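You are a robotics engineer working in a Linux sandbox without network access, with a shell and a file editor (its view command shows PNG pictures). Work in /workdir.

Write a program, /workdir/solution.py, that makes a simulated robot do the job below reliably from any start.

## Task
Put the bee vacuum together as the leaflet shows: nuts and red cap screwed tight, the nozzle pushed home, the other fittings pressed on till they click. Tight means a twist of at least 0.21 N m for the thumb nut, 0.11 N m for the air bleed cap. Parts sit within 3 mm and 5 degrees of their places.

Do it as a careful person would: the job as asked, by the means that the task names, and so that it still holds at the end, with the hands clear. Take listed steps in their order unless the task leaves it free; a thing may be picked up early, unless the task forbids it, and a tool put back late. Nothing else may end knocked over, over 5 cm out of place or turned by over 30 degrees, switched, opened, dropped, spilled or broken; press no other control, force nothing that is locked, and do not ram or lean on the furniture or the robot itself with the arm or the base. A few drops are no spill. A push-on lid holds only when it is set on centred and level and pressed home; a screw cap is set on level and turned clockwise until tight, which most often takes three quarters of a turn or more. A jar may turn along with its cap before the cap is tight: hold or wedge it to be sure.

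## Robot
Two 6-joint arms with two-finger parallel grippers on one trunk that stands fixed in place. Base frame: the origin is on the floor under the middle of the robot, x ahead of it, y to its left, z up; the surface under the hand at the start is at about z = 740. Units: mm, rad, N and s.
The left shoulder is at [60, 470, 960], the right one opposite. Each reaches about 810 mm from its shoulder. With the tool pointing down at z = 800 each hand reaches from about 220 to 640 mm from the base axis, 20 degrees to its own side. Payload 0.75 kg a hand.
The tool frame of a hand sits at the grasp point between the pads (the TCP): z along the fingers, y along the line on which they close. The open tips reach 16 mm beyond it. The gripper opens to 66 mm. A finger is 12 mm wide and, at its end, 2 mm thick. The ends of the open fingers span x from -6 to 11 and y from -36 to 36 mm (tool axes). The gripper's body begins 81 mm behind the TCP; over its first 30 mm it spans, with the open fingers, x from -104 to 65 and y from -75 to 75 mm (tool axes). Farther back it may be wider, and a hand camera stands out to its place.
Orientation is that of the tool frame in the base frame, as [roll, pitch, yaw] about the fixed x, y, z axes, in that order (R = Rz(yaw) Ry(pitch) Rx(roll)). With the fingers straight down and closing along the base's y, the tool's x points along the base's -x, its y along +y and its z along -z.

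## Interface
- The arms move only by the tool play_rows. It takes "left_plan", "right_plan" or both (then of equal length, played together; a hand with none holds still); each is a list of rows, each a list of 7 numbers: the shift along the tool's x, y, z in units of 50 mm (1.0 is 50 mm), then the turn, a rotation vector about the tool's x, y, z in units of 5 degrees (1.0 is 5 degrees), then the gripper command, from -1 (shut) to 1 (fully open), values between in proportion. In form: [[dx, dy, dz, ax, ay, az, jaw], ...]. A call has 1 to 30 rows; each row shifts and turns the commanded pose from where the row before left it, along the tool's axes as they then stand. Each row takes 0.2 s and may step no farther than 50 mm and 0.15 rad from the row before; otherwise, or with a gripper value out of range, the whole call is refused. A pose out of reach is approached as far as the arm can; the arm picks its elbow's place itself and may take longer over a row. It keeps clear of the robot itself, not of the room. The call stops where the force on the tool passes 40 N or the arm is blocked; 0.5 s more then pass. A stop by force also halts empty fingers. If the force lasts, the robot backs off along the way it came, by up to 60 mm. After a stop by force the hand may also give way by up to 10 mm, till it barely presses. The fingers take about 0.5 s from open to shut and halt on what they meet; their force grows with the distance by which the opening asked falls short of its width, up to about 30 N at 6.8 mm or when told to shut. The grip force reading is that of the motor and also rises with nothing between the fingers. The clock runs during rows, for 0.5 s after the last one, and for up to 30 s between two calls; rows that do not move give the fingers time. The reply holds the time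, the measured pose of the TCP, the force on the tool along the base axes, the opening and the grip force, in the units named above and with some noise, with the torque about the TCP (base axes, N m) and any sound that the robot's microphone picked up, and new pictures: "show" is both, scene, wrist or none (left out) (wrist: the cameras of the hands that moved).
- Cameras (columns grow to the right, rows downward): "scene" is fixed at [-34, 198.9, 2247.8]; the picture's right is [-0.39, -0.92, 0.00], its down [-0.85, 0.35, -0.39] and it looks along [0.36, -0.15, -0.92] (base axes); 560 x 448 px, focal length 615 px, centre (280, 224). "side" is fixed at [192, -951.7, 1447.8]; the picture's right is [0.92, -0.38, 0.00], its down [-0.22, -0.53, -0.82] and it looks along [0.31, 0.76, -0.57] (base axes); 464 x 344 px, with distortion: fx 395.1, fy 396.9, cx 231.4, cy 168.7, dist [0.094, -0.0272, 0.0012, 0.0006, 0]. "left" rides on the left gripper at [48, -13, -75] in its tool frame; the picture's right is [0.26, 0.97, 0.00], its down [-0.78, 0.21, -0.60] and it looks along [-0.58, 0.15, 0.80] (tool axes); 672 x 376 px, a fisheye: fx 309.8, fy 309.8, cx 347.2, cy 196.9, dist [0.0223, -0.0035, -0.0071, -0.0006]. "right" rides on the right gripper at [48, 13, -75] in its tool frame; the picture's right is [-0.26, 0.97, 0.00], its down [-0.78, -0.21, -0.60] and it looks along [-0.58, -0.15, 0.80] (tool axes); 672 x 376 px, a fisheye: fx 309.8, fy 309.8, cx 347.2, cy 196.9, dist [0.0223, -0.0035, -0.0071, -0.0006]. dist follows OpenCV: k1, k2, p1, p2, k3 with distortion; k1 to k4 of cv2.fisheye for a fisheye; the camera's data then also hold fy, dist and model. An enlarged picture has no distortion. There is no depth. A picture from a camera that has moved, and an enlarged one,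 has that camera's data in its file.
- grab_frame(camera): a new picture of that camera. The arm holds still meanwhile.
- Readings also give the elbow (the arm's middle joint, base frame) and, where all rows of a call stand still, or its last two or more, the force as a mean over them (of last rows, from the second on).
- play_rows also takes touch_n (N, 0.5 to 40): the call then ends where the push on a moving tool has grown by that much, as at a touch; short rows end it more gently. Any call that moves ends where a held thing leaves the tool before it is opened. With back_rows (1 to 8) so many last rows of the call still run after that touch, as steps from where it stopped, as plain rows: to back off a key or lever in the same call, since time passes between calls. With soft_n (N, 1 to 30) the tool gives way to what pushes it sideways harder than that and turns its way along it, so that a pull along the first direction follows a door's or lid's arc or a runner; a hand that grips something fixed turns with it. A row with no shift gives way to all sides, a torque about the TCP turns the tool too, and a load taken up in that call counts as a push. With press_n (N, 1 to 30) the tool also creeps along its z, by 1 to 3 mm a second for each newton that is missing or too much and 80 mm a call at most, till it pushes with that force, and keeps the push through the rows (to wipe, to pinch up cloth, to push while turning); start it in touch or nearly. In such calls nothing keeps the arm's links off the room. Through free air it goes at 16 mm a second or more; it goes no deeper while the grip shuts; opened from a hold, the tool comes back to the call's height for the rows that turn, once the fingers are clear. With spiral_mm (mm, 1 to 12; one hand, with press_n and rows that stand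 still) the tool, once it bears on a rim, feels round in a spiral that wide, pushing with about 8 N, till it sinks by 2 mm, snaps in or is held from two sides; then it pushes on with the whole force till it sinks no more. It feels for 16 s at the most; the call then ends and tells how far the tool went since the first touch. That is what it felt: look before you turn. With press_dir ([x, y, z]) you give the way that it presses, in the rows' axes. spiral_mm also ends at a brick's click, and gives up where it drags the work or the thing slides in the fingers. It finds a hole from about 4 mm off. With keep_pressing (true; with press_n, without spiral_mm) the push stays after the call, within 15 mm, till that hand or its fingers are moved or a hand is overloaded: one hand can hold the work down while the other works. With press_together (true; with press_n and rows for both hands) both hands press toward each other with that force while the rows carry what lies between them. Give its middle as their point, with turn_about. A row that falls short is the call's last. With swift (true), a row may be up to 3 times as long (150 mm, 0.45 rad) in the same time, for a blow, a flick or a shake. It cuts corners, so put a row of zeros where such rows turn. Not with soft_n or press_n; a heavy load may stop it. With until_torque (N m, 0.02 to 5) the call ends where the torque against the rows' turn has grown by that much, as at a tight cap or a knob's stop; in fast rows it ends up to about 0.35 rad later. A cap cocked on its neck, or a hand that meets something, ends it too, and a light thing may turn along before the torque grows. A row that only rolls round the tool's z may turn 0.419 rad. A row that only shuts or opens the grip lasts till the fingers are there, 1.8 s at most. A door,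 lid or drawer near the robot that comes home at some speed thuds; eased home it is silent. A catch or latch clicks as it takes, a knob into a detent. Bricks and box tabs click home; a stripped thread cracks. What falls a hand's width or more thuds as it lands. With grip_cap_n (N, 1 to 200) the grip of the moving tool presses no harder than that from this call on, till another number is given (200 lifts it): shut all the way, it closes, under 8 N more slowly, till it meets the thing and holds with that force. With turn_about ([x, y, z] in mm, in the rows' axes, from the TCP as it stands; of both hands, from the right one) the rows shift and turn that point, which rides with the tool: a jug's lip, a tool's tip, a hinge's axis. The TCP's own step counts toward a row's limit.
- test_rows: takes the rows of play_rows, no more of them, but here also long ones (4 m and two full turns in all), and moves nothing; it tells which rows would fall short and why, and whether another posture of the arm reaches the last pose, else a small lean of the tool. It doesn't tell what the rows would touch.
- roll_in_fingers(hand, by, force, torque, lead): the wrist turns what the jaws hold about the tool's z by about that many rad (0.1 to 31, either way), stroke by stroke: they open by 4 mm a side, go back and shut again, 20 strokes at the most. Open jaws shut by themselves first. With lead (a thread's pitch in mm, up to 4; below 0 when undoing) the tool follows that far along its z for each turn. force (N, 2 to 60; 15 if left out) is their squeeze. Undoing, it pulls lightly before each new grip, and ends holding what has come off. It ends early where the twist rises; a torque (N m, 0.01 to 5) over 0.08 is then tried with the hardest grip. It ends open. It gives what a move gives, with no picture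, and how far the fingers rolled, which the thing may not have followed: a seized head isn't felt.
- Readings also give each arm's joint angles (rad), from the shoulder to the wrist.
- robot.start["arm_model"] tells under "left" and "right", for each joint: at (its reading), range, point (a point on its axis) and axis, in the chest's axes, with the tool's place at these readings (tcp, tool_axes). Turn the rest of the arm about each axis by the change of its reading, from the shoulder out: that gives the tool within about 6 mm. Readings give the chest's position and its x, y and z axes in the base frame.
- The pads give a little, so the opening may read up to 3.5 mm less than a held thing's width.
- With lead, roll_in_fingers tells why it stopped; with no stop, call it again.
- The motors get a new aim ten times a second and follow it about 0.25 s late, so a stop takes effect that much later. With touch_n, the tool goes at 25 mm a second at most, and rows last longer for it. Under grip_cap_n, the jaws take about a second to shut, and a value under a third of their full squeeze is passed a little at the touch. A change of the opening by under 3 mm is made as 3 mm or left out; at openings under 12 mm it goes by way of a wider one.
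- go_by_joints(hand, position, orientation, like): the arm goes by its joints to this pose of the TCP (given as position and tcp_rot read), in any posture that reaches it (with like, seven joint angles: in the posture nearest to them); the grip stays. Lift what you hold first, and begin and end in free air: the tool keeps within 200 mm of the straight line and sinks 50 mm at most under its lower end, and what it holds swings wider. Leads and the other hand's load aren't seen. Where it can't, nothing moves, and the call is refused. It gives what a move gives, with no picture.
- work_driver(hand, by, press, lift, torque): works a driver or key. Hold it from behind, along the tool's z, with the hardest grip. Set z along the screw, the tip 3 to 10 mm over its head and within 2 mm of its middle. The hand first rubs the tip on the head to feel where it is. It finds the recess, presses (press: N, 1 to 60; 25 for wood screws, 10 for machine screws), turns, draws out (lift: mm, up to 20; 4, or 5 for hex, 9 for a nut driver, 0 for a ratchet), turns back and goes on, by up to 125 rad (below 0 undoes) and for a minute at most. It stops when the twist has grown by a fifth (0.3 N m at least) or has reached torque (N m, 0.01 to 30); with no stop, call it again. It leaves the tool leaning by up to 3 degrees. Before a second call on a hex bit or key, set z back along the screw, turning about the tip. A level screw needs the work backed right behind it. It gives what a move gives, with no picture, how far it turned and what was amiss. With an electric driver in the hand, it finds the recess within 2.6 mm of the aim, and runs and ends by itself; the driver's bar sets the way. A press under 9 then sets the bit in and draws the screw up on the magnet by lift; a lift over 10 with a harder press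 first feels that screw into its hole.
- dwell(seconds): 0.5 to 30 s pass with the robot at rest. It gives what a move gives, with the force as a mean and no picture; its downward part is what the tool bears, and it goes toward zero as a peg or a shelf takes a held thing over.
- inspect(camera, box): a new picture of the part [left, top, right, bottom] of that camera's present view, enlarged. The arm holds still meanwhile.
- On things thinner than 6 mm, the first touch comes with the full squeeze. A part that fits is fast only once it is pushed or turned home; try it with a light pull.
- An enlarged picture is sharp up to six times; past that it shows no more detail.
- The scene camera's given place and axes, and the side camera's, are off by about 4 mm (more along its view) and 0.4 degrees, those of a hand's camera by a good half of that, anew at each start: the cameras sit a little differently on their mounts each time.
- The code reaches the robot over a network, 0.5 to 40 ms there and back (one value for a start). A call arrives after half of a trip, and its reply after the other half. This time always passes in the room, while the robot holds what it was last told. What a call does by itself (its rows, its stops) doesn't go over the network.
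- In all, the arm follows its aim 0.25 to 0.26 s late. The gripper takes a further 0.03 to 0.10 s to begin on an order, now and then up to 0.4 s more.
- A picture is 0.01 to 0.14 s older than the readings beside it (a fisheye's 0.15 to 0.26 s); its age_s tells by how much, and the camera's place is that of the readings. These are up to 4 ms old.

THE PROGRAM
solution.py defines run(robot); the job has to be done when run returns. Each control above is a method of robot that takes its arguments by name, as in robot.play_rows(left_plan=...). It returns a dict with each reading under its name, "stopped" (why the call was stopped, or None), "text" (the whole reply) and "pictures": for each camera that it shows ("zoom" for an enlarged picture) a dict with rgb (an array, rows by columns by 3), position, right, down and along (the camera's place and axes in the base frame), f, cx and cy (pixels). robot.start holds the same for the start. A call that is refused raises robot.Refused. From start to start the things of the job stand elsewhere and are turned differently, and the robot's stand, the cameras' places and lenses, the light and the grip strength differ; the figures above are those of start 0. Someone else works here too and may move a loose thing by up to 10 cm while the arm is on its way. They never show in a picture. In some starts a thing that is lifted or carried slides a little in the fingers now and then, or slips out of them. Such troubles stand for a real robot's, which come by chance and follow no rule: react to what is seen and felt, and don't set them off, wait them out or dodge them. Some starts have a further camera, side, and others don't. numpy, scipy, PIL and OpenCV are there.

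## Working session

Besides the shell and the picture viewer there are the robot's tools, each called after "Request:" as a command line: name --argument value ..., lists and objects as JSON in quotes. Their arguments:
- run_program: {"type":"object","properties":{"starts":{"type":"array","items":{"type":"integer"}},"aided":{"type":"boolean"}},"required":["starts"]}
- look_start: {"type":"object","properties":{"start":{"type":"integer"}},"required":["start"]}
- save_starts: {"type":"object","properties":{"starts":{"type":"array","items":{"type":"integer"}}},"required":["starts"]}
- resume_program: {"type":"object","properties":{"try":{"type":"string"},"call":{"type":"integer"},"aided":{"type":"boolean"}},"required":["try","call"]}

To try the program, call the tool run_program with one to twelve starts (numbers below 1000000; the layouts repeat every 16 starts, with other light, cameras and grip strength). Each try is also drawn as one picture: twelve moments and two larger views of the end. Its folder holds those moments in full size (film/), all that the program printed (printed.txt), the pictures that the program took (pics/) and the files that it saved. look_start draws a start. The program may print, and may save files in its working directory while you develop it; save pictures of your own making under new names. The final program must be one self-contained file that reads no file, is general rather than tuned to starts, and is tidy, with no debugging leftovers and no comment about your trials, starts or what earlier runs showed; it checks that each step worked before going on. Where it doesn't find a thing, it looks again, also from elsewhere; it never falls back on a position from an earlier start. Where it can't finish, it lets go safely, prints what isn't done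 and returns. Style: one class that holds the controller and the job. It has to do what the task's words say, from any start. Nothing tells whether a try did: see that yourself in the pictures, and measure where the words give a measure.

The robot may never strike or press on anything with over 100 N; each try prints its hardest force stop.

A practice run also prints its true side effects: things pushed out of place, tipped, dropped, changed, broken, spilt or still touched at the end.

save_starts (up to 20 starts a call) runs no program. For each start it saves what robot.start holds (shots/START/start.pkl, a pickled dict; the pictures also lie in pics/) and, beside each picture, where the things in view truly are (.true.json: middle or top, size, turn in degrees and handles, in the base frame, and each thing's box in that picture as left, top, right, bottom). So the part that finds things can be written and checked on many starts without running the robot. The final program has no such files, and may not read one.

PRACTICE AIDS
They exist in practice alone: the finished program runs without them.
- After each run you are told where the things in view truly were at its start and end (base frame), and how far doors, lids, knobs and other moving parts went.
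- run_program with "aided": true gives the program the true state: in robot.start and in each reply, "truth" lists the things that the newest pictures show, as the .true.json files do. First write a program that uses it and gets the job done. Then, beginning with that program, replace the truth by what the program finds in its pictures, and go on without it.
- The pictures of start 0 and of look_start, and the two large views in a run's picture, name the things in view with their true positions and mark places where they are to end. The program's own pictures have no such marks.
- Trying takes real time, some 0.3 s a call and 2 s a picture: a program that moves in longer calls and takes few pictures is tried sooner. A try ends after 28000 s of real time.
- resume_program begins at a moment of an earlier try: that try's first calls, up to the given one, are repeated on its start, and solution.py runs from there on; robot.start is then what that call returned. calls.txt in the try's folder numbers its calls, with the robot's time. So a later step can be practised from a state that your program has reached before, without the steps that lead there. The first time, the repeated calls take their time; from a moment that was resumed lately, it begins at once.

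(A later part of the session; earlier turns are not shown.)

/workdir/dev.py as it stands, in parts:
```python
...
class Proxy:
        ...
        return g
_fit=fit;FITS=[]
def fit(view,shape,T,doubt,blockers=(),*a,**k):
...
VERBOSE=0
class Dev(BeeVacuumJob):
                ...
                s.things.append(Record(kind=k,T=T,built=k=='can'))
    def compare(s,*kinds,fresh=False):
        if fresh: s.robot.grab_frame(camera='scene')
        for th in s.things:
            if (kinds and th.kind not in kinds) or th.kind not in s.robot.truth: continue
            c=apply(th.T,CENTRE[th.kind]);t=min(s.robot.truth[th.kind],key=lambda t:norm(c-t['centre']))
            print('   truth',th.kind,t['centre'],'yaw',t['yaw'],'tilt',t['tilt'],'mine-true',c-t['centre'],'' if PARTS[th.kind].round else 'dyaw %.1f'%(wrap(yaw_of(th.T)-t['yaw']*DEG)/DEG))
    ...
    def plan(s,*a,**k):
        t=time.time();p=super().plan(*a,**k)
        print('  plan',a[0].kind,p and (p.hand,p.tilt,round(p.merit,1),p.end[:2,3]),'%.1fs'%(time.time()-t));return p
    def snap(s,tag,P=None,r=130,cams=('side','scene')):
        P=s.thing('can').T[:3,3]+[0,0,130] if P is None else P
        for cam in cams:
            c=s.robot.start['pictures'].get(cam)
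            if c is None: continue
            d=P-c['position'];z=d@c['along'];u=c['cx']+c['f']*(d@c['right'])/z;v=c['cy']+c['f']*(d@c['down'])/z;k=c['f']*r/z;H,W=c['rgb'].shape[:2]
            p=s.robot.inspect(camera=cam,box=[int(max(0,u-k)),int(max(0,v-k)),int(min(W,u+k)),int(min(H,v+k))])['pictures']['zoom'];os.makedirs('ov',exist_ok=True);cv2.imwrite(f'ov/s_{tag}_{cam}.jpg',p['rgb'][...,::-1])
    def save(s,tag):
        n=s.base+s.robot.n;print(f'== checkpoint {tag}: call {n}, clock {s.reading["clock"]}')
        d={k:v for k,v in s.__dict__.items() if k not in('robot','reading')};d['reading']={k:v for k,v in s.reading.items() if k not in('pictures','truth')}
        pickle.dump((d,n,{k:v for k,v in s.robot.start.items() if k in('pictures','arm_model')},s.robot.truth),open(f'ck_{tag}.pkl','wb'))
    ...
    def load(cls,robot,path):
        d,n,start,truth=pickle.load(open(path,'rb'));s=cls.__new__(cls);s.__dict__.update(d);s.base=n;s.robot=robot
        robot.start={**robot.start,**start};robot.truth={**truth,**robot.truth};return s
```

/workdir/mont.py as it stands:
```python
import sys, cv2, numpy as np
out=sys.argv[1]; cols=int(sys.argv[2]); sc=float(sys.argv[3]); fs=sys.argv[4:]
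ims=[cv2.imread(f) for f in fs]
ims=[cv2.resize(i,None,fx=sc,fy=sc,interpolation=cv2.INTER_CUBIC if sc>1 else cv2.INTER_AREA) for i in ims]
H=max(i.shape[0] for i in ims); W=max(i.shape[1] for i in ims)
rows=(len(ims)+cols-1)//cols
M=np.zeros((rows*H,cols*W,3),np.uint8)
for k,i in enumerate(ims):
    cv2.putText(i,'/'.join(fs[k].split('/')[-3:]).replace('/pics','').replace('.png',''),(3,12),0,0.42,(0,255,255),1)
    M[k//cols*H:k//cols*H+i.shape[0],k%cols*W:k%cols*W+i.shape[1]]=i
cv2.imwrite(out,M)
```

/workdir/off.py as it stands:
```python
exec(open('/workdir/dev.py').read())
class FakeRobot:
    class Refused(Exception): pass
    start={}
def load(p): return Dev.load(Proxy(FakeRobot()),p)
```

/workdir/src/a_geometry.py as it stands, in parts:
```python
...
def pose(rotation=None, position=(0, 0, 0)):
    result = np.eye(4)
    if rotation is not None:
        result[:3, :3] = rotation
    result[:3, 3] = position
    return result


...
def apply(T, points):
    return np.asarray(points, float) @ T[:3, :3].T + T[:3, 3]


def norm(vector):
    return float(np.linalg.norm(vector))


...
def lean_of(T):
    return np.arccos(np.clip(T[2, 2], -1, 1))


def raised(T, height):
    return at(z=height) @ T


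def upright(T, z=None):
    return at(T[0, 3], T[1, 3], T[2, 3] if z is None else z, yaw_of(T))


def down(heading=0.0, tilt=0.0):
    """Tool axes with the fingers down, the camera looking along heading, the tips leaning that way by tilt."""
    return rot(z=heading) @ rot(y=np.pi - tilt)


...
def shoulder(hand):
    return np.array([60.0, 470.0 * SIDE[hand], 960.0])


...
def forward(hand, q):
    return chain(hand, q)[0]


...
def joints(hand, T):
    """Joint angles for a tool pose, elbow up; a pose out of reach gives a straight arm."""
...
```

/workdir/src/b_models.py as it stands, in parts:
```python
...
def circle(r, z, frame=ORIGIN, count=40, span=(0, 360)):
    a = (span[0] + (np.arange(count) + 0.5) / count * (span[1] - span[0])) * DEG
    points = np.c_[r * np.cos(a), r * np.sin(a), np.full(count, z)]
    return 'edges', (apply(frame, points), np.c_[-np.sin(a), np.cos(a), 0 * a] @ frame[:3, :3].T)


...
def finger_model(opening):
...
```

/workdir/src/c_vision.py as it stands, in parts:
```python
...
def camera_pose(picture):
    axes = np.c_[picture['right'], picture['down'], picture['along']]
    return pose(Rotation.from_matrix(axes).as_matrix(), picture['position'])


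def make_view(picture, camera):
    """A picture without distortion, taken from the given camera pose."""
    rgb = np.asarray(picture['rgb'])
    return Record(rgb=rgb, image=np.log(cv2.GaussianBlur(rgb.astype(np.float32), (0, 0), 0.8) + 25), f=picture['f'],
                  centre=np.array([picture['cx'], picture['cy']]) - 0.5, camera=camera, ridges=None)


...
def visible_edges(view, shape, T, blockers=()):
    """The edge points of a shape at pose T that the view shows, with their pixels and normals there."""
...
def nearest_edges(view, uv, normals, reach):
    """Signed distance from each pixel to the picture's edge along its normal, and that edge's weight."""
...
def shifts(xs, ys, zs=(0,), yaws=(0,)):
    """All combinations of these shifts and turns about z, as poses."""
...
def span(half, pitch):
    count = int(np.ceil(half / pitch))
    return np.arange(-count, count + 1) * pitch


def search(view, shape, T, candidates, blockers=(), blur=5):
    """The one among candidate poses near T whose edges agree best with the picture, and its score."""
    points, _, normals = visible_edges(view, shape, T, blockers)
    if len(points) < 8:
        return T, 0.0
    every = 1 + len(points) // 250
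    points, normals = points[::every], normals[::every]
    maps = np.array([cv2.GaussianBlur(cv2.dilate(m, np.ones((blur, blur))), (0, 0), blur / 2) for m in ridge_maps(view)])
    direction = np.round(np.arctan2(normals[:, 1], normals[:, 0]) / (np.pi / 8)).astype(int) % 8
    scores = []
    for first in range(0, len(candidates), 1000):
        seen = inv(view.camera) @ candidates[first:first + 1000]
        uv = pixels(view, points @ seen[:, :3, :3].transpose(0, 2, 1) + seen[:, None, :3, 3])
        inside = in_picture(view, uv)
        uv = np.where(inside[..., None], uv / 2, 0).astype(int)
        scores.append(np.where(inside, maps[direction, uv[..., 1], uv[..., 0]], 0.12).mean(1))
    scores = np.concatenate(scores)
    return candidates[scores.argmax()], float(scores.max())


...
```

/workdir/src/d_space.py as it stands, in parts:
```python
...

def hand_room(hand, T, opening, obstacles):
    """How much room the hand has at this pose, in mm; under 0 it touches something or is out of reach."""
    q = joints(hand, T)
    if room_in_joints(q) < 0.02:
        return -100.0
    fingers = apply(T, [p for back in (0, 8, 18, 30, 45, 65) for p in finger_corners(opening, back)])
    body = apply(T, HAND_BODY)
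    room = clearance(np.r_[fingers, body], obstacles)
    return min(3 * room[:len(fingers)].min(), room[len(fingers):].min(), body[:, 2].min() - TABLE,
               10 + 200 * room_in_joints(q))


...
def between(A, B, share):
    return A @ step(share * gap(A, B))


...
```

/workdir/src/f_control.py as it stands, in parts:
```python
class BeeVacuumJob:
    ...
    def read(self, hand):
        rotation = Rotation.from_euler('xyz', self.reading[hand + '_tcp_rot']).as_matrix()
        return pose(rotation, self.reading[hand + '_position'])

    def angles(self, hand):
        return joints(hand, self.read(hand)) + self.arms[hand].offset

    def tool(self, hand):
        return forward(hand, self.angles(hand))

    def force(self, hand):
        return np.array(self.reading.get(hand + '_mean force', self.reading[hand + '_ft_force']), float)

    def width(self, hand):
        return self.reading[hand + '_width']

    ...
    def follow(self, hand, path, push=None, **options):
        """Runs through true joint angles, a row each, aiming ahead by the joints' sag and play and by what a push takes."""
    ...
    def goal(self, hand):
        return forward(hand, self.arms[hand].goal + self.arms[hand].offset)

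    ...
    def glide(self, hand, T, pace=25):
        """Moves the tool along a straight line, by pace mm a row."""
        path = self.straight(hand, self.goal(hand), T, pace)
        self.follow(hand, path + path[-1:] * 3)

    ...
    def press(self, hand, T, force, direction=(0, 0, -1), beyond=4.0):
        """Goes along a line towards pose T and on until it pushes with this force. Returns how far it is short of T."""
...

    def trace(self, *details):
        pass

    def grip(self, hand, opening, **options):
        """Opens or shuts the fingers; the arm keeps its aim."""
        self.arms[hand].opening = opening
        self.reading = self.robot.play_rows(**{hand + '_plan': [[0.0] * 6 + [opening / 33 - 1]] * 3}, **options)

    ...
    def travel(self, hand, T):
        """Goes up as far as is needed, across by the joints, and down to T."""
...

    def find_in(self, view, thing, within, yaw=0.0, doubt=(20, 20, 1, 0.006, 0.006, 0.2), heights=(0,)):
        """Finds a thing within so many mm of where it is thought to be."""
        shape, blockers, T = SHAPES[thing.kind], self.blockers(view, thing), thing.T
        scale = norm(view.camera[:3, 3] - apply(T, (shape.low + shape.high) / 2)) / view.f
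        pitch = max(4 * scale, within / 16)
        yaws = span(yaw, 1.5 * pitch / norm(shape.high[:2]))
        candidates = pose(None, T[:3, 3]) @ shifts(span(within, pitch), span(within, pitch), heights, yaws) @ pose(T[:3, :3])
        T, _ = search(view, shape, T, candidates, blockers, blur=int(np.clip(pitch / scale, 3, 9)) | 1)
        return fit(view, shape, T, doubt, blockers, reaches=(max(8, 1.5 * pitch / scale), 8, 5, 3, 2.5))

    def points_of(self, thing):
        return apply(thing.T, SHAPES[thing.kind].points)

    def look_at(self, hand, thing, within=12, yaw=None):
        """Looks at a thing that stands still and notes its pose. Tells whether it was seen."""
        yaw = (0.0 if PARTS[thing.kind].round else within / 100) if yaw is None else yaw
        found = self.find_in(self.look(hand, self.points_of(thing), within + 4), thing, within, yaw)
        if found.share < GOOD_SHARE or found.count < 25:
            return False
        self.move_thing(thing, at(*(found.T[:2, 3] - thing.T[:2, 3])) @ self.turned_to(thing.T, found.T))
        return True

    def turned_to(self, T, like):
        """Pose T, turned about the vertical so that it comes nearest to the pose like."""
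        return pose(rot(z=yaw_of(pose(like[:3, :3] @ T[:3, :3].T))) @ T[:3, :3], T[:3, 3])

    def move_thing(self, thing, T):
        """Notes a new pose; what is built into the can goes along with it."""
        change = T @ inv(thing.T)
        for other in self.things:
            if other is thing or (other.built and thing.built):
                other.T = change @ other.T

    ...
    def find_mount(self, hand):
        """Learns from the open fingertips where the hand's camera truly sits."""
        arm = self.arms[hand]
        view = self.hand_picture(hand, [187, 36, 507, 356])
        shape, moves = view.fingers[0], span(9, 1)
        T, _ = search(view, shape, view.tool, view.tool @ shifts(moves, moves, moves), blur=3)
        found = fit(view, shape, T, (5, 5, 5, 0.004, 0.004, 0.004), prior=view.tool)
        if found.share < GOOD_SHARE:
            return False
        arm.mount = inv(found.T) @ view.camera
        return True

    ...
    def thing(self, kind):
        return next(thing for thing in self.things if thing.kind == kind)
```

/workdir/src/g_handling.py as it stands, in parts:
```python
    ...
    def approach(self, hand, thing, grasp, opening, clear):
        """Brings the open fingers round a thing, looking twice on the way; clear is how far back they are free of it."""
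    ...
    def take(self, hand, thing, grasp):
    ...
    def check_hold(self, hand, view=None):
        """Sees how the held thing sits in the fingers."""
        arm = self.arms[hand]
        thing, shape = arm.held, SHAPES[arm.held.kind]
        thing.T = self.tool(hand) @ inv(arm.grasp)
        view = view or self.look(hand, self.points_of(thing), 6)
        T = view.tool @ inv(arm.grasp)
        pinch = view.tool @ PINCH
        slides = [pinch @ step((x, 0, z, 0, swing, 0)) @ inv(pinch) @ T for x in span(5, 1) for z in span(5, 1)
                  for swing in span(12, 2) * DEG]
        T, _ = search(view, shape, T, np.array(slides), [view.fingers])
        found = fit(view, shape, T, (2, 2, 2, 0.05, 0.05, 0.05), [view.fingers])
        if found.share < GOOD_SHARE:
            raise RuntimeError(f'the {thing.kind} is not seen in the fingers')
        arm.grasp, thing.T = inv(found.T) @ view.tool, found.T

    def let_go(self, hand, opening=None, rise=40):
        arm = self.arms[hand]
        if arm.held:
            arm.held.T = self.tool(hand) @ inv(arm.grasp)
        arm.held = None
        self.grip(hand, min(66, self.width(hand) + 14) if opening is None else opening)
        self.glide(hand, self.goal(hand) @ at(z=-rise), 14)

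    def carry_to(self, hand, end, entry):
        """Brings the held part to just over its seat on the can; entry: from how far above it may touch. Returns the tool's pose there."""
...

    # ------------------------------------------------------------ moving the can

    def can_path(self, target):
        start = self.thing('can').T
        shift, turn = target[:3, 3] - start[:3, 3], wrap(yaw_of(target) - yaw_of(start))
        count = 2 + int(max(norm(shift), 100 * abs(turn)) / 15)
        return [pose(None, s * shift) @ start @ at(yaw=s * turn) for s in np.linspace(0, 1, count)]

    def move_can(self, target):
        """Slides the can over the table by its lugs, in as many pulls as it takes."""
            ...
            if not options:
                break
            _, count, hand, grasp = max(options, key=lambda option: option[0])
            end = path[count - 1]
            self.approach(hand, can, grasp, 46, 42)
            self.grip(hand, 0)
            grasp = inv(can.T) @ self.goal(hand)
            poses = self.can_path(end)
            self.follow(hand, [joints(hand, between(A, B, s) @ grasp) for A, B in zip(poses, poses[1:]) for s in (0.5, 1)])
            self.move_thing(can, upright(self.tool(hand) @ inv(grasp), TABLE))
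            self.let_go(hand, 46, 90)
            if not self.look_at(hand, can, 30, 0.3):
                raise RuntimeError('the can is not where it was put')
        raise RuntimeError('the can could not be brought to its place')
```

```bash
cd /workdir; ls runs/013_start4 runs/013_start4/film | head -40; cat > solution.py <<'EOF'
exec(open('/workdir/dev.py').read())
def run(robot):
    global VERBOSE
    s=Dev.load(Proxy(robot),'/workdir/runs/009_start4/ck_cal.pkl');VERBOSE=0
    can=s.thing('can');hand='right'
    grasp = LUGS[2] @ pose(down(180 * DEG, 0), (3, 0, 110)) @ inv(PINCH)
    s.approach(hand,can,grasp,46,42);s.snap('a');s.grip(hand,0);print('w',s.width(hand),s.force(hand));s.save('lug')
    grasp=inv(can.T)@s.goal(hand)
    poses=s.can_path(at(330,-20,TABLE,-130*DEG))
    for P in poses:
        s.follow(hand,[joints(hand,P@grasp)]*3)
        print(gap(s.tool(hand),P@grasp)*[1,1,1,1/DEG,1/DEG,1/DEG],'F',s.force(hand),s.reading[hand+'_wrist_torque'],'w',s.width(hand))
    s.snap('b');s.compare('can',fresh=True)
EOF
```

```text
runs/013_start4:
calls.txt
film
film.png
ov
pics
printed.txt
solution.py

runs/013_start4/film:
00_104s.png
01_111s.png
02_117s.png
03_131s.png
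04_139s.png
05_147s.png
06_157s.png
07_166s.png
08_176s.png
09_195s.png
10_207s.png
11_207s.png
```

Request:
resume_program --try "009_start4" --call 35 --aided true

```text
start 4: the program ran to its end; ended at 125 s after 21 calls; force stops 0; side effects: bv can is still touched; picture: runs/014_start4/film.png
truly, at the start (base frame, mm): vacuum can middle [392.0, -127.0, 808.0], turned -173.0 degrees; mesh catch cage middle [659.0, 71.0, 790.0], turned -175.0 degrees; seal ring middle [392.0, 157.0, 744.0], turned -83.0 degrees; vacuum top plate middle [388.0, -362.0, 753.0], turned -87.0 degrees; fan filter middle [411.0, 303.0, 749.0], turned 109.0 degrees; suction nozzle middle [450.0, -534.0, 765.0], turned -90.0 degrees; catch cage top middle [570.0, 236.0, 751.0], turned -72.0 degrees; thumb nut middle [527.0, 50.0, 748.0], turned 92.0 degrees; thumb nut middle [456.0, 396.0, 748.0], turned -51.0 degrees; thumb nut middle [268.0, 64.0, 748.0], turned -101.0 degrees; air bleed cap middle [554.0, 350.0, 748.0], turned -16.0 degrees; fan motor middle [684.0, -578.0, 777.0], turned 127.0 degrees; exhaust muffler middle [356.0, -574.0, 753.0], turned -10.0 degrees; battery pack middle [583.0, -134.0, 765.0], turned -6.0 degrees; inlet elbow middle [524.0, -667.0, 761.0], turned 33.0 degrees
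truly, at the end (base frame, mm): vacuum can middle [353.0, -49.0, 809.0], turned -135.0 degrees; mesh catch cage middle [659.0, 71.0, 790.0], turned -175.0 degrees; seal ring middle [392.0, 157.0, 744.0], turned -83.0 degrees; vacuum top plate middle [388.0, -362.0, 753.0], turned -87.0 degrees; fan filter middle [411.0, 303.0, 749.0], turned 109.0 degrees; suction nozzle middle [450.0, -534.0, 765.0], turned -90.0 degrees; catch cage top middle [570.0, 236.0, 751.0], turned -72.0 degrees; thumb nut middle [527.0, 50.0, 748.0], turned 92.0 degrees; thumb nut middle [456.0, 396.0, 748.0], turned -51.0 degrees; thumb nut middle [268.0, 64.0, 748.0], turned -101.0 degrees; air bleed cap middle [554.0, 350.0, 748.0], turned -16.0 degrees; fan motor middle [684.0, -578.0, 777.0], turned 127.0 degrees; exhaust muffler middle [356.0, -574.0, 753.0], turned -10.0 degrees; battery pack middle [583.0, -134.0, 765.0], turned -6.0 degrees; inlet elbow middle [524.0, -667.0, 761.0], turned 33.0 degrees
w 21.8 [-0.1  -0.73  2.08]
== checkpoint lug: call 44, clock 115.0
[-0.96  0.55 -0.85 -0.03 -0.16  0.39] F [-0.63 -1.53  2.96] [0.31, -0.16, -0.01] w 21.8
[ 6.74  3.65 -0.75  0.08  0.07 -2.16] F [ 3.85  2.82 -0.02] [-0.16, 0.14, -0.17] w 21.8
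[15.21  7.3  -0.91 -0.25  0.5  -3.02] F [ 5.53  0.56 -0.59] [0.03, -0.05, -0.21] w 21.8
[11.35  6.56 -0.91 -0.22  0.37 -2.39] F [ 4.9   1.79 -1.03] [0.08, 0.03, -0.23] w 21.8
[13.34  8.79 -0.73 -0.22  0.39 -3.2 ] F [ 5.19  1.44 -0.63] [0.0, -0.02, -0.21] w 21.8
[12.06  9.35 -0.6  -0.16  0.38 -3.19] F [ 5.12  1.6  -1.06] [0.09, 0.02, -0.26] w 21.8
[10.61 11.22 -0.48 -0.17  0.35 -2.91] F [ 4.86  1.72 -1.5 ] [0.06, 0.09, -0.28] w 21.8
[ 4.85  8.29 -0.08 -0.39  0.16 -2.94] F [ 1.59 -2.76 -2.24] [-0.01, 0.03, -0.39] w 21.8
[ 7.09 12.55 -0.34 -0.56 -0.12 -3.99] F [ 1.26 -7.11  2.73] [0.12, 0.03, -0.42] w 21.8
   truth can [353.0, -49.0, 809.0] yaw -135.0 tilt 0 mine-true [ 41.42 -74.42  -1.  ] dyaw -38.1
```

```bash
cd /workdir
python3 - <<'EOF'
import re
p='src/g_handling.py';s=open(p).read()
s=s.replace("""            self.follow(hand, [joints(hand, between(A, B, s) @ grasp) for A, B in zip(poses, poses[1:]) for s in (0.5, 1)])
""","""            self.haul(hand, [joints(hand, between(A, B, s) @ grasp) for A, B in zip(poses, poses[1:]) for s in (0.5, 1)])
""")
open(p,'w').write(s)
p='src/f_control.py';s=open(p).read()
s=s.replace("""    def trace(self""","""    def haul(self, hand, path):
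        \"\"\"Drags a load along a path, pulling harder where the arm stays behind, and slackens at the end.\"\"\"
        ahead = np.zeros(6)
        pieces = [path[first:first + 6] for first in range(0, len(path), 6)] + [path[-1:]] * 4
        for piece in pieces:
            self.follow(hand, [q + ahead for q in piece + piece[-1:]])
            behind = piece[-1] - self.angles(hand)
            ahead = np.clip(ahead + 0.8 * behind * (1, 0.5, 1, 0.5, 0.5, 1), -7 * DEG, 7 * DEG)
            way = gap(self.tool(hand), forward(hand, path[-1]))
            if norm(way[:3]) < 4 and norm(way[3:]) < 2 * DEG:
                break
        self.follow(hand, [self.angles(hand)] * 3)

    def trace(self""")
open(p,'w').write(s)
EOF
cat > solution.py <<'EOF'
exec(open('/workdir/dev.py').read())
def run(robot):
    global VERBOSE
    s=Dev.load(Proxy(robot),'/workdir/runs/009_start4/ck_cal.pkl');VERBOSE=0
    can=s.thing('can');s.move_can(at(380,-40,TABLE,-150*DEG));s.compare('can',fresh=True);s.save('moved');VERBOSE=1
    for kind,entry in(('cage',118),('cage top',10)):
        th=s.thing(kind);p=s.plan(th,[can.T@PARTS[kind].seat],entry+22);th.T=p.start
        s.take(p.hand,th,p.grasp);print('width',s.width(p.hand),'grasp',gap(p.grasp,s.arms[p.hand].grasp))
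        T=s.carry_to(p.hand,p.end,entry);s.snap(kind+'1')
        if entry>50: s.glide(p.hand,raised(T,15),12)
        print('short',s.press(p.hand,T,6 if kind=='cage' else 20,beyond=8));s.snap(kind+'2')
        s.let_go(p.hand,s.width(p.hand)+8,60);th.built=True;s.compare(kind,'can',fresh=True);s.save(kind)
EOF
```

```text
(no output)
```

Request:
resume_program --try "009_start4" --call 35 --aided true

```text
start 4: the program crashed; ended at 126 s after 15 calls; force stops 0; side effects: none; picture: runs/015_start4/film.png
truly, at the start (base frame, mm): vacuum can middle [392.0, -127.0, 808.0], turned -173.0 degrees; mesh catch cage middle [659.0, 71.0, 790.0], turned -175.0 degrees; seal ring middle [392.0, 157.0, 744.0], turned -83.0 degrees; vacuum top plate middle [388.0, -362.0, 753.0], turned -87.0 degrees; fan filter middle [411.0, 303.0, 749.0], turned 109.0 degrees; suction nozzle middle [450.0, -534.0, 765.0], turned -90.0 degrees; catch cage top middle [570.0, 236.0, 751.0], turned -72.0 degrees; thumb nut middle [527.0, 50.0, 748.0], turned 92.0 degrees; thumb nut middle [456.0, 396.0, 748.0], turned -51.0 degrees; thumb nut middle [268.0, 64.0, 748.0], turned -101.0 degrees; air bleed cap middle [554.0, 350.0, 748.0], turned -16.0 degrees; fan motor middle [684.0, -578.0, 777.0], turned 127.0 degrees; exhaust muffler middle [356.0, -574.0, 753.0], turned -10.0 degrees; battery pack middle [583.0, -134.0, 765.0], turned -6.0 degrees; inlet elbow middle [524.0, -667.0, 761.0], turned 33.0 degrees
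truly, at the end (base frame, mm): vacuum can middle [384.0, -56.0, 808.0], turned -150.0 degrees; mesh catch cage middle [659.0, 71.0, 790.0], turned -175.0 degrees; seal ring middle [392.0, 157.0, 744.0], turned -83.0 degrees; vacuum top plate middle [388.0, -362.0, 753.0], turned -87.0 degrees; fan filter middle [411.0, 303.0, 749.0], turned 109.0 degrees; suction nozzle middle [450.0, -534.0, 765.0], turned -90.0 degrees; catch cage top middle [570.0, 236.0, 751.0], turned -72.0 degrees; thumb nut middle [527.0, 50.0, 748.0], turned 92.0 degrees; thumb nut middle [456.0, 396.0, 748.0], turned -51.0 degrees; thumb nut middle [268.0, 64.0, 748.0], turned -101.0 degrees; air bleed cap middle [554.0, 350.0, 748.0], turned -16.0 degrees; fan motor middle [684.0, -578.0, 777.0], turned 127.0 degrees; exhaust muffler middle [356.0, -574.0, 753.0], turned -10.0 degrees; battery pack middle [583.0, -134.0, 765.0], turned -6.0 degrees; inlet elbow middle [524.0, -667.0, 761.0], turned 33.0 degrees
   truth can [384.0, -56.0, 808.0] yaw -150.0 tilt 0 mine-true [3.55 4.21 0.  ] dyaw -0.1
== checkpoint moved: call 50, clock 125.4
  plan cage None 0.1s
Traceback (most recent call last):
  File "solution.py", line 7, in run
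    th=s.thing(kind);p=s.plan(th,[can.T@PARTS[kind].seat],entry+22);th.T=p.start
                                                                         ^^^^^^^
AttributeError: 'NoneType' object has no attribute 'start'
```

```bash
cd /workdir; python3 - <<'EOF'
p='src/g_handling.py';s=open(p).read()
s=s.replace("""    # ------------------------------------------------------------ moving the can
""","""    # ------------------------------------------------------------ shifting parts on the table

    def footprints(self, *without):
        \"\"\"Middle and radius of all that stands on the table.\"\"\"
        discs = [disc_of(SHAPES[thing.kind], thing.T) for thing in self.things
                 if not any(thing is other for other in without) and (not thing.built or thing.kind == 'can')]
        return np.array(discs + [disc_of(shape, T) for shape, T in self.fixtures])

    def table_room(self, points, *without):
        \"\"\"How far each of these points of the table is from the nearest thing.\"\"\"
        discs = self.footprints(*without)
        return (np.linalg.norm(points[:, None] - discs[:, :2], axis=2) - discs[:, 2]).min(1)

    def table_points(self, margin):
        \"\"\"A grid of points that lie at least so far inside the part of the table that is known to be there.\"\"\"
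        grid = np.array([(x, y) for x in range(200, 700, 20) for y in range(-700, 700, 20)], float)
        return grid[[cv2.pointPolygonTest(self.table, tuple(p), True) > margin for p in grid]]

    def set_down(self, hand, end):
        \"\"\"Stands the held thing on the table at this pose.\"\"\"
        arm = self.arms[hand]
        thing = arm.held
        self.travel(hand, raised(end @ arm.grasp, 15))
        self.check_hold(hand)
        self.press(hand, end @ arm.grasp, 2, beyond=5)
        self.let_go(hand, rise=50)
        thing.T = upright(thing.T, TABLE)

    def staging(self, thing, place, lift, tilts):
        \"\"\"A plan that brings the thing to a spot from which it can be put in its place.\"\"\"
        radius = disc_of(SHAPES[thing.kind], thing.T)[2]
        spots = self.table_points(radius)
        room = self.table_room(spots, thing) - radius
        spots, room = spots[room > 12], room[room > 12]
        away = {hand: np.linalg.norm(spots - shoulder(hand)[:2], axis=1) for hand in HANDS}
        giver = min(HANDS, key=lambda hand: norm(thing.T[:3, 3] - shoulder(hand)))
        options = []
        for taker in HANDS:
            cost = (np.maximum(away[taker] - 520, 0) + 0.6 * np.maximum(away[giver] - 560, 0) - np.minimum(room, 70)
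                    + 0.05 * np.linalg.norm(spots - thing.T[:2, 3], axis=1))
            for x, y in spots[np.argsort(cost)[:12:2]]:
                spot, was = at(x, y, TABLE), thing.T
                thing.T = spot
                second = self.plan(thing, [place], lift, [taker], tilts)
                thing.T = was
                first = second and self.plan(thing, [spot], 20)
                if first:
                    options.append((min(first.merit, second.merit) + 0.3 * second.merit, first))
                    break
        return max(options, key=lambda option: option[0], default=(0, None))[1]

    def fetch(self, thing, place, lift, tilts=(0, 12, 24)):
        \"\"\"Takes a thing so that it can be put in its place, if need be by way of another spot. Returns the plan.\"\"\"
        for _ in range(3):
            direct = self.plan(thing, [place], lift, HANDS, tilts)
            plan = direct or self.staging(thing, place, lift, tilts)
            if not plan:
                break
            thing.T = plan.start
            self.take(plan.hand, thing, plan.grasp)
            if direct:
                return plan
            self.set_down(plan.hand, plan.end)
        raise RuntimeError(f'no hand can bring the {thing.kind} to its place')

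    # ------------------------------------------------------------ moving the can
""")
open(p,'w').write(s)
p='src/d_space.py';s=open(p).read()
s=s.replace("""def hand_room(""","""def disc_of(shape, T):
    \"\"\"Middle and radius of a disc on the table that covers the shape.\"\"\"
    (x, y), radius = cv2.minEnclosingCircle(apply(T, shape.points)[:, :2].astype(np.float32))
    return x, y, radius


def hand_room(""")
open(p,'w').write(s)
p='dev.py';s=open(p).read()
s=s.replace("""    def compare(s""","""        s.mark_table()
    def mark_table(s):
        s.table=cv2.convexHull(np.vstack([s.points_of(t)[:,:2] for t in s.things]).astype(np.float32))
    def compare(s""")
s=s.replace("print('  plan',a[0].kind","VERBOSE>1 and print('  plan',a[0].kind")
s=s.replace("    def snap(s","""    def take(s,h,th,g):
        print(' take',th.kind,h,'at',th.T[:2,3],'tilt %.0f'%(np.arccos(-(th.T@g)[2,2])/DEG),'clock',s.reading['clock']);super().take(h,th,g)
        print('   width',s.width(h),'grasp off',gap(g,s.arms[h].grasp)*[1,1,1,1/DEG,1/DEG,1/DEG])
    def snap(s""")
open(p,'w').write(s)
EOF
cat > solution.py <<'EOF'
exec(open('/workdir/dev.py').read())
def run(robot):
    global VERBOSE
    s=Dev.load(Proxy(robot),'/workdir/runs/015_start4/ck_moved.pkl');VERBOSE=1;s.mark_table()
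    can=s.thing('can')
    for kind,entry in(('cage',118),('cage top',10)):
        th=s.thing(kind);p=s.fetch(th,can.T@PARTS[kind].seat,entry+22)
        T=s.carry_to(p.hand,p.end,entry);s.snap(kind+'1')
        if entry>50: s.glide(p.hand,raised(T,15),12)
        print('short',s.press(p.hand,T,6 if kind=='cage' else 20,beyond=8));s.snap(kind+'2')
        s.let_go(p.hand,s.width(p.hand)+8,60);th.built=True;s.compare(kind,'can',fresh=True);s.save(kind)
EOF
```

```text
(no output)
```

Request:
resume_program --try "015_start4" --call 50 --aided true

```text
start 4: the program crashed; ended at 141 s after 4 calls; force stops 0; side effects: none; picture: runs/016_start4/film.png
truly, at the start (base frame, mm): vacuum can middle [392.0, -127.0, 808.0], turned -173.0 degrees; mesh catch cage middle [659.0, 71.0, 790.0], turned -175.0 degrees; seal ring middle [392.0, 157.0, 744.0], turned -83.0 degrees; vacuum top plate middle [388.0, -362.0, 753.0], turned -87.0 degrees; fan filter middle [411.0, 303.0, 749.0], turned 109.0 degrees; suction nozzle middle [450.0, -534.0, 765.0], turned -90.0 degrees; catch cage top middle [570.0, 236.0, 751.0], turned -72.0 degrees; thumb nut middle [527.0, 50.0, 748.0], turned 92.0 degrees; thumb nut middle [456.0, 396.0, 748.0], turned -51.0 degrees; thumb nut middle [268.0, 64.0, 748.0], turned -101.0 degrees; air bleed cap middle [554.0, 350.0, 748.0], turned -16.0 degrees; fan motor middle [684.0, -578.0, 777.0], turned 127.0 degrees; exhaust muffler middle [356.0, -574.0, 753.0], turned -10.0 degrees; battery pack middle [583.0, -134.0, 765.0], turned -6.0 degrees; inlet elbow middle [524.0, -667.0, 761.0], turned 33.0 degrees
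truly, at the end (base frame, mm): vacuum can middle [384.0, -56.0, 808.0], turned -150.0 degrees; mesh catch cage middle [659.0, 71.0, 790.0], turned -175.0 degrees; seal ring middle [392.0, 157.0, 744.0], turned -83.0 degrees; vacuum top plate middle [388.0, -362.0, 753.0], turned -87.0 degrees; fan filter middle [411.0, 303.0, 749.0], turned 109.0 degrees; suction nozzle middle [450.0, -534.0, 765.0], turned -90.0 degrees; catch cage top middle [570.0, 236.0, 751.0], turned -72.0 degrees; thumb nut middle [527.0, 50.0, 748.0], turned 92.0 degrees; thumb nut middle [456.0, 396.0, 748.0], turned -51.0 degrees; thumb nut middle [268.0, 64.0, 748.0], turned -101.0 degrees; air bleed cap middle [554.0, 350.0, 748.0], turned -16.0 degrees; fan motor middle [684.0, -578.0, 777.0], turned 127.0 degrees; exhaust muffler middle [356.0, -574.0, 753.0], turned -10.0 degrees; battery pack middle [583.0, -134.0, 765.0], turned -6.0 degrees; inlet elbow middle [524.0, -667.0, 761.0], turned 33.0 degrees; hose clips tin middle [840.0, 310.0, 765.0], turned -102.0 degrees
 take cage left at [660.04  75.73] tilt 34 clock 125.4
    fit ov000 cage share 0.49 n 74 moved [-1.36 -1.8  -0.03 -0.2  -0.09  3.53]
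Traceback (most recent call last):
  File "solution.py", line 7, in run
    th=s.thing(kind);p=s.fetch(th,can.T@PARTS[kind].seat,entry+22)
                       ~~~~~~~^^^^^^^^^^^^^^^^^^^^^^^^^^^^^^^^^^^^
  File "/workdir/job.py", line 1058, in fetch
  File "<string>", line 73, in take
  File "/workdir/job.py", line 950, in take
  File "/workdir/job.py", line 939, in approach
RuntimeError: the cage is not where it was seen
```

View /workdir/runs/016_start4/ov/000.jpg

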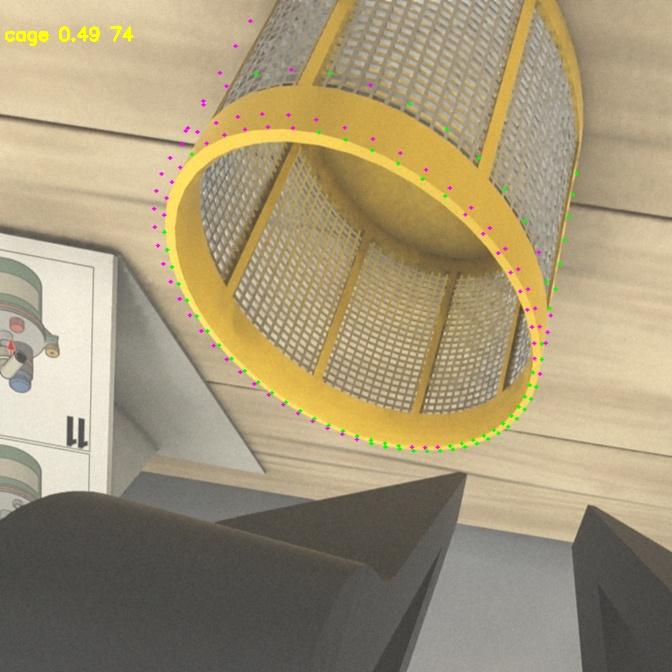

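```bash
cd /workdir; ls runs/016_start4/pics; cat runs/016_start4/pics/*zoom*.json | head -c 1500; echo; cat >> off.py <<'EOF'
def pic(path):
    j=json.load(open(path.replace('.png','.json')));j['rgb']=cv2.imread(path)[...,::-1].copy()
    return j
def hview(s,hand,path,width):
    p=pic(path);arm=s.arms[hand]
    read=joints(hand,camera_pose(p)@inv(arm.given_mount));v=make_view(p,forward(hand,read+arm.offset)@arm.mount)
    v.read,v.tool=read,forward(hand,read+arm.offset);v.fingers=(finger_model(width),v.tool);return v
EOF
```

```text
070_scene.json
070_scene.png
076_zoom.json
076_zoom.png
{"position": [548.2, 138.9, 949.9], "right": [-0.0725, 0.9766, -0.2024], "down": [0.3666, 0.2149, 0.9052], "along": [0.9276, -0.0086, -0.3736], "f": 520.7, "cx": 511.8, "cy": 606.1, "age_s": 0.213}
```

```bash
cd /workdir; cat > t1.py <<'EOF'
exec(open('/workdir/off.py').read())
s=load('runs/015_start4/ck_moved.pkl');VERBOSE=1
v=hview(s,'left','runs/016_start4/pics/076_zoom.png',24)
th=s.thing('cage');print(th.T[:3,3],v.read,s.arms['left'].offset/DEG,s.arms['right'].offset/DEG)
f=s.find_in(v,th,25,0,(20,20,20,0.03,0.03,0.2),span(12,3));print(f.T[:3,3],f.T[:3,2])
f=fit(v,SHAPES['cage'],f.T,(20,20,20,.1,.1,.1),[v.fingers]);print(f.T[:3,3],f.T[:3,2]/DEG)
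f=s.find_in(v,th,25,0,(20,20,1,0.006,0.006,0.2));print(f.T[:3,3],f.T[:3,2])
th.T=at(663,75,740)
f=s.find_in(v,th,8,0,(20,20,1,0.006,0.006,0.2));print(f.T[:3,3],f.T[:3,2])
EOF
python3 t1.py
```

```text
[660.04  75.73 740.  ] [-0.58  0.82  0.9   0.23  0.9  -0.55] [-1.16  0.45 -0.15  3.97 -1.15 -0.74] [-0.96  0.24 -0.14  3.44 -1.24  3.37]
    fit ov000 cage share 0.56 n 85 moved [0.48 0.55 0.09 0.33 0.81 0.01]
[662.75  75.14 737.09] [-0.01  0.    1.  ]
    fit ov000 cage share 0.93 n 139 moved [ 0.95 -0.09  0.08 -0.16 -1.01  0.08]
[661.8   75.14 737.15] [ 0.19  0.18 57.3 ]
    fit ov000 cage share 0.50 n 75 moved [ 1.75  1.36 -0.02  0.12  0.03  2.4 ]
[658.42  75.79 739.98] [-0.  0.  1.]
    fit ov000 cage share 0.54 n 80 moved [-2.88 -0.84 -0.16 -0.16 -0.02  4.17]
[658.53  75.74 739.84] [-0.  0.  1.]
```

```bash
cd /workdir; python3 - <<'EOF'
p='src/f_control.py';s=open(p).read()
a=s.index("    def find_in(");b=s.index("    def points_of")
s=s[:a]+'''    def find_in(self, view, thing, within, yaw=0.0, doubt=(20, 20, 3, 0.01, 0.01, 0.2), heights=(-4, 0, 4)):
        """Finds a thing within so many mm of where it is thought to be."""
        shape, blockers, T = SHAPES[thing.kind], self.blockers(view, thing), thing.T
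        scale = norm(view.camera[:3, 3] - apply(T, (shape.low + shape.high) / 2)) / view.f
        pitch, turn = max(4 * scale, within / 14), 1.5 / norm(shape.high[:2])
        for reach, pitch, lifts, yaws in ((within, pitch, heights, span(yaw, pitch * turn)),
                                          (pitch + 1, pitch / 2.5, span(3, 1.5), span(min(yaw, pitch * turn), pitch * turn / 2))):
            moves = shifts(span(reach, pitch), span(reach, pitch), lifts, yaws)
            T, _ = search(view, shape, T, pose(None, T[:3, 3]) @ moves @ pose(T[:3, :3]), blockers, pitch / scale)
        return best_fit(view, shape, T, doubt, blockers)

'''+s[b:]
s=s.replace("self.move_thing(thing, at(*(found.T[:2, 3] - thing.T[:2, 3])) @ self.turned_to(thing.T, found.T))",
"self.move_thing(thing, pose(self.turned_to(thing.T, found.T)[:3, :3], found.T[:3, 3]))")
s=s.replace("view.tool @ shifts(moves, moves, moves), blur=3)","view.tool @ shifts(moves, moves, moves))")
open(p,'w').write(s)
p='src/c_vision.py';s=open(p).read()
s=s.replace("def search(view, shape, T, candidates, blockers=(), blur=5):","def search(view, shape, T, candidates, blockers=(), blur=3):")
s=s.replace("    every = 1 + len(points) // 250\n","    every, blur = 1 + len(points) // 250, int(np.clip(blur / 1.5, 1, 9)) | 1\n")
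s=s.replace("(0, 0), blur / 2) for m","(0, 0), 0.5 + blur / 2) for m")
s+='''

def best_fit(view, shape, T, doubt, blockers=()):
    """Fits from several distances, since edges that lie close together are easily mistaken for one another."""
    ray, best = apply(T, (shape.low + shape.high) / 2) - view.camera[:3, 3], None
    for nearer, reach in ((0, 6), (0, 14), (0.015, 10), (-0.015, 10), (0.035, 10), (-0.035, 10)):
        found = fit(view, shape, pose(None, -nearer * ray) @ T, doubt, blockers, (reach, reach, 5, 3, 2.5), T)
        best = found if best is None or found.share > best.share + 0.02 else best
        if best.share > 0.88:
            break
    return best
'''
open(p,'w').write(s)
p='src/g_handling.py';s=open(p).read()
s=s.replace("found = fit(view, shape, T, (2, 2, 2, 0.05, 0.05, 0.05), [view.fingers])","found = best_fit(view, shape, T, (2, 2, 2, 0.05, 0.05, 0.05), [view.fingers])")
open(p,'w').write(s)
p='dev.py';s=open(p).read()
a=s.index("_fit=fit");b=s.index("VERBOSE=0")
s=s[:a]+'''_best_fit=best_fit;FITS=[]
def best_fit(view,shape,T,doubt,blockers=()):
    r=_best_fit(view,shape,T,doubt,blockers);name=next((n for n,s in SHAPES.items() if s is shape),'other')
    if not hasattr(view,'id'): view.id=len(FITS);FITS.append(0);view.fits={}
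    view.fits[name]=(shape,r,blockers);im=view.rgb.copy()
    for i,(n,(sh,rr,bl)) in enumerate(view.fits.items()):
        P,u,nn=visible_edges(view,sh,rr.T,bl)
        if len(u):
            d,w=nearest_edges(view,u,nn,3)
            for p,dd,ww in zip(u,d,w): cv2.circle(im,(int(p[0]*16),int(p[1]*16)),22,(0,255,0) if abs(dd)<1.5 and ww>0 else (255,0,255),-1,cv2.LINE_AA,4)
        cv2.putText(im,'%s %.2f %d'%(n,rr.share,rr.count),(4,40+18*i),0,.6,(255,255,0),2)
    os.makedirs('ov',exist_ok=True);cv2.imwrite('ov/%03d.jpg'%view.id,im[...,::-1]);r.id=view.id
    if VERBOSE: print('    fit ov%03d %s %.2f n%d'%(view.id,name,r.share,r.count),r.T[:3,3].round(1),'lean %.1f'%(lean_of(r.T)/DEG))
    return r
'''+s[b:]
open(p,'w').write(s)
EOF
cat > t1.py <<'EOF'
exec(open('/workdir/off.py').read())
s=load('runs/015_start4/ck_moved.pkl');VERBOSE=1
v=hview(s,'left','runs/016_start4/pics/076_zoom.png',24)
th=s.thing('cage')
for k in range(5):
    th.T=at(660+np.random.randn()*8,75+np.random.randn()*8,740);t=time.time()
    f=s.find_in(v,th,25);print(time.time()-t)
EOF
python3 t1.py
```

```text
    fit ov000 cage 0.91 n136 [661.2  75.5 737.7] lean 0.2
0.0584864616394043
    fit ov000 cage 0.91 n137 [661.1  75.5 737.9] lean 0.2
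0.045458078384399414
    fit ov000 cage 0.90 n135 [661.2  75.5 737.7] lean 0.2
0.04403257369995117
    fit ov000 cage 0.91 n137 [661.1  75.5 737.8] lean 0.2
0.04365801811218262
    fit ov000 cage 0.91 n137 [661.2  75.5 737.8] lean 0.2
0.043657541275024414
```

Request:
resume_program --try "015_start4" --call 50 --aided true

```text
start 4: the program ran to its end; ended at 268 s after 120 calls; force stops 0; side effects: none; picture: runs/017_start4/film.png
truly, at the start (base frame, mm): vacuum can middle [392.0, -127.0, 808.0], turned -173.0 degrees; mesh catch cage middle [659.0, 71.0, 790.0], turned -175.0 degrees; seal ring middle [392.0, 157.0, 744.0], turned -83.0 degrees; vacuum top plate middle [388.0, -362.0, 753.0], turned -87.0 degrees; fan filter middle [411.0, 303.0, 749.0], turned 109.0 degrees; suction nozzle middle [450.0, -534.0, 765.0], turned -90.0 degrees; catch cage top middle [570.0, 236.0, 751.0], turned -72.0 degrees; thumb nut middle [527.0, 50.0, 748.0], turned 92.0 degrees; thumb nut middle [456.0, 396.0, 748.0], turned -51.0 degrees; thumb nut middle [268.0, 64.0, 748.0], turned -101.0 degrees; air bleed cap middle [554.0, 350.0, 748.0], turned -16.0 degrees; fan motor middle [684.0, -578.0, 777.0], turned 127.0 degrees; exhaust muffler middle [356.0, -574.0, 753.0], turned -10.0 degrees; battery pack middle [583.0, -134.0, 765.0], turned -6.0 degrees; inlet elbow middle [524.0, -667.0, 761.0], turned 33.0 degrees
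truly, at the end (base frame, mm): vacuum can middle [384.0, -56.0, 808.0], turned -150.0 degrees; mesh catch cage middle [379.0, -44.0, 796.0], turned 147.0 degrees; seal ring middle [392.0, 157.0, 744.0], turned -83.0 degrees; vacuum top plate middle [388.0, -362.0, 753.0], turned -87.0 degrees; fan filter middle [411.0, 303.0, 749.0], turned 109.0 degrees; suction nozzle middle [450.0, -534.0, 765.0], turned -90.0 degrees; catch cage top middle [376.0, -45.0, 855.0], turned -109.0 degrees; thumb nut middle [527.0, 50.0, 748.0], turned 92.0 degrees; thumb nut middle [456.0, 396.0, 748.0], turned -51.0 degrees; thumb nut middle [268.0, 64.0, 748.0], turned -101.0 degrees; air bleed cap middle [554.0, 350.0, 748.0], turned -16.0 degrees; fan motor middle [684.0, -578.0, 777.0], turned 127.0 degrees; exhaust muffler middle [356.0, -574.0, 753.0], turned -10.0 degrees; battery pack middle [583.0, -134.0, 765.0], turned -6.0 degrees; inlet elbow middle [524.0, -667.0, 761.0], turned 33.0 degrees
 press depth -11.6 push 0 felt -0.8 F [-0.1 -0.1 -0.6] side [3.29 0.64] w 2.4
     press depth -9.1 push 0 felt -0.2 F [0.3 0.2 0. ] side [3.56 0.64] w 2.4
     press depth -5.4 push 0 felt -1.3 F [-2.5  1.8 -1.1] side [2.24 0.54] w 2.4
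     press depth -3.8 push 0 felt -0.0 F [-1.2  0.9  0.2] side [1.73 0.35] w 2.4
     press depth -2.6 push 0 felt -0.1 F [-0.8  0.5  0.1] side [ 2.02 -0.06] w 2.4
     press depth -1.8 push 0 felt 1.9 F [-2.1  2.5  2.1] side [2.01 0.06] w 2.4
     press depth -1.9 push 0 felt 4.9 F [-1.1  1.6  5.1] side [2.11 0.05] w 2.4
     press depth -1.7 push 2 felt 11.1 F [-0.5  1.2 11.3] side [ 2.4  -0.16] w 2.4
short 1.664588079448663
   truth can [384.0, -56.0, 808.0] yaw -150.0 tilt 0 mine-true [ 4.16  3.69 -0.22] dyaw -0.6
   truth cage [380.0, -45.0, 796.0] yaw 147.0 tilt 0 mine-true [3.68 4.49 0.91] 
== checkpoint cage: call 130, clock 223.9
 take cage top left at [569.62 238.54] tilt 12 clock 223.9
    fit ov011 cage top 0.89 n150 [572.2 239.6 737.7] lean 0.4
    fit ov012 cage top 0.82 n132 [572.  239.8 738.2] lean 0.4
    settle 1 left 1.38
    settle 5 left 0.88
    fit ov013 cage top 0.89 n119 [571.  240.8 759.5] lean 1.0
   width 28.4 grasp off [ 0.86 -0.14 -0.35 -0.4  -0.2   0.05]
    fit ov014 cage top 0.87 n116 [383.5 -38.2 869.7] lean 1.0
    fit ov015 can 0.72 n134 [380.2 -40.  740.2] lean 0.2
    fit ov016 cage top 0.86 n115 [382.2 -36.6 851.1] lean 0.9
    fit ov017 can 0.66 n116 [380.5 -40.1 740.7] lean 0.3
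    settle 2 left 0.33
     press depth -10.9 push 0 felt 1.4 F [-0.3  0.2  0.8] side [-0.67 -0.18] w 28.4
     press depth -7.1 push 0 felt 3.6 F [ 1.3 -0.7  3. ] side [-0.54 -0.79] w 28.4
     press depth -7.5 push 0 felt 5.7 F [ 0.5 -0.8  5.1] side [-0.07 -1.62] w 28.4
     press depth -7.3 push 8 felt 10.4 F [1.5 0.9 9.8] side [-0.45 -1.48] w 28.4
     press depth -6.5 push 16 felt 17.2 F [ 2.2 -3.5 16.6] side [-0.16 -1.06] w 28.4
     press depth -6.3 push 16 felt 16.4 F [-0.3  0.1 15.8] side [-0.25 -0.96] w 28.6
     press depth -5.8 push 19 felt 19.4 F [ 3.6 -3.9 18.8] side [-0.35 -0.74] w 28.6
     press depth -5.5 push 21 felt 19.8 F [ 0.9 -0.6 19.2] side [-0.47 -0.47] w 28.6
     press depth -4.9 push 23 felt 21.8 F [ 3.5 -2.1 21.2] side [-0.27 -0.28] w 28.7
short 4.883563208555643
   truth can [384.0, -56.0, 808.0] yaw -150.0 tilt 0 mine-true [3.22 4.22 0.67] dyaw -0.0
   truth cage top [376.0, -45.0, 855.0] yaw -109.0 tilt 7 mine-true [2.68 4.26 1.97] 
== checkpoint cage top: call 170, clock 268.3
```

```bash
cd /workdir; head -32 runs/017_start4/printed.txt; cd runs/017_start4/ov; python3 ../../../mont.py ../../../v/a.png 4 0.7 009.jpg 010.jpg 016.jpg 017.jpg s_cage2_side.jpg "s_cage top1_side.jpg" "s_cage top2_side.jpg" "s_cage top2_scene.jpg"
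```

```text
 take cage left at [660.04  75.73] tilt 34 clock 125.4
    fit ov000 cage 0.91 n137 [660.7  75.7 737.9] lean 0.3
    fit ov001 cage 0.58 n74 [660.8  75.7 737.9] lean 0.3
    settle 3 left 1.38
    settle 8 left 0.40
    fit ov002 cage 0.85 n70 [657.9  79.9 759.5] lean 1.2
   width 1.9 grasp off [-2.4  -0.77 -0.12  0.57 -1.01  0.14]
    fit ov003 cage 0.83 n69 [576.6 123.4 751.5] lean 0.7
     press depth -6.6 push 0 felt 0.7 F [-1.2  0.4  0.5] side [-3.23  1.02] w 1.9
     press depth -3.6 push 0 felt 0.2 F [ 1.3 -0.3  0. ] side [-2.91  0.94] w 1.9
     press depth -1.3 push 0 felt 0.5 F [-0.6 -0.5  0.3] side [-2.53  1.04] w 1.9
     press depth 0.6 push 0 felt 0.0 F [ 0.8 -0.1 -0.2] side [-2.71  1.22] w 1.9
     press depth 1.2 push 0 felt 0.6 F [ 1.1 -0.1  0.4] side [-2.55  1.19] w 1.9
     press depth 2.6 push 2 felt 3.7 F [-2.3  0.6  3.5] side [-2.73  3.04] w 1.9
     press depth 2.6 push 2 felt 6.5 F [-1.2  0.9  6.3] side [-2.63  3.04] w 1.9
 take cage left at [577.8  122.25] tilt 0 clock 172.5
    fit ov004 cage 0.96 n115 [578.7 121.9 737.7] lean 0.1
    fit ov005 cage 0.92 n98 [578.3 121.5 737.8] lean 0.3
    settle 1 left 0.55
    settle 3 left 0.47
    fit ov006 cage 0.89 n59 [578.1 120.4 764.2] lean 0.4
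   width 2.4 grasp off [-1.   -0.65 -0.33 -0.14 -0.29  0.51]
    fit ov007 cage 0.95 n62 [380.7 -39.6 885.5] lean 0.2
    fit ov008 can 0.81 n55 [381.5 -40.7 740. ] lean 0.3
    fit ov009 cage 0.94 n61 [383.6 -40.3 871. ] lean 0.5
    fit ov010 can 0.79 n58 [381.5 -40.6 739.8] lean 0.3
    settle 10 left 0.97
     press depth -11.6 push 0 felt -0.8 F [-0.1 -0.1 -0.6] side [3.29 0.64] w 2.4
     press depth -9.1 push 0 felt -0.2 F [0.3 0.2 0. ] side [3.56 0.64] w 2.4
     press depth -5.4 push 0 felt -1.3 F [-2.5  1.8 -1.1] side [2.24 0.54] w 2.4
     press depth -3.8 push 0 felt -0.0 F [-1.2  0.9  0.2] side [1.73 0.35] w 2.4
     press depth -2.6 push 0 felt -0.1 F [-0.8  0.5  0.1] side [ 2.02 -0.06] w 2.4
```

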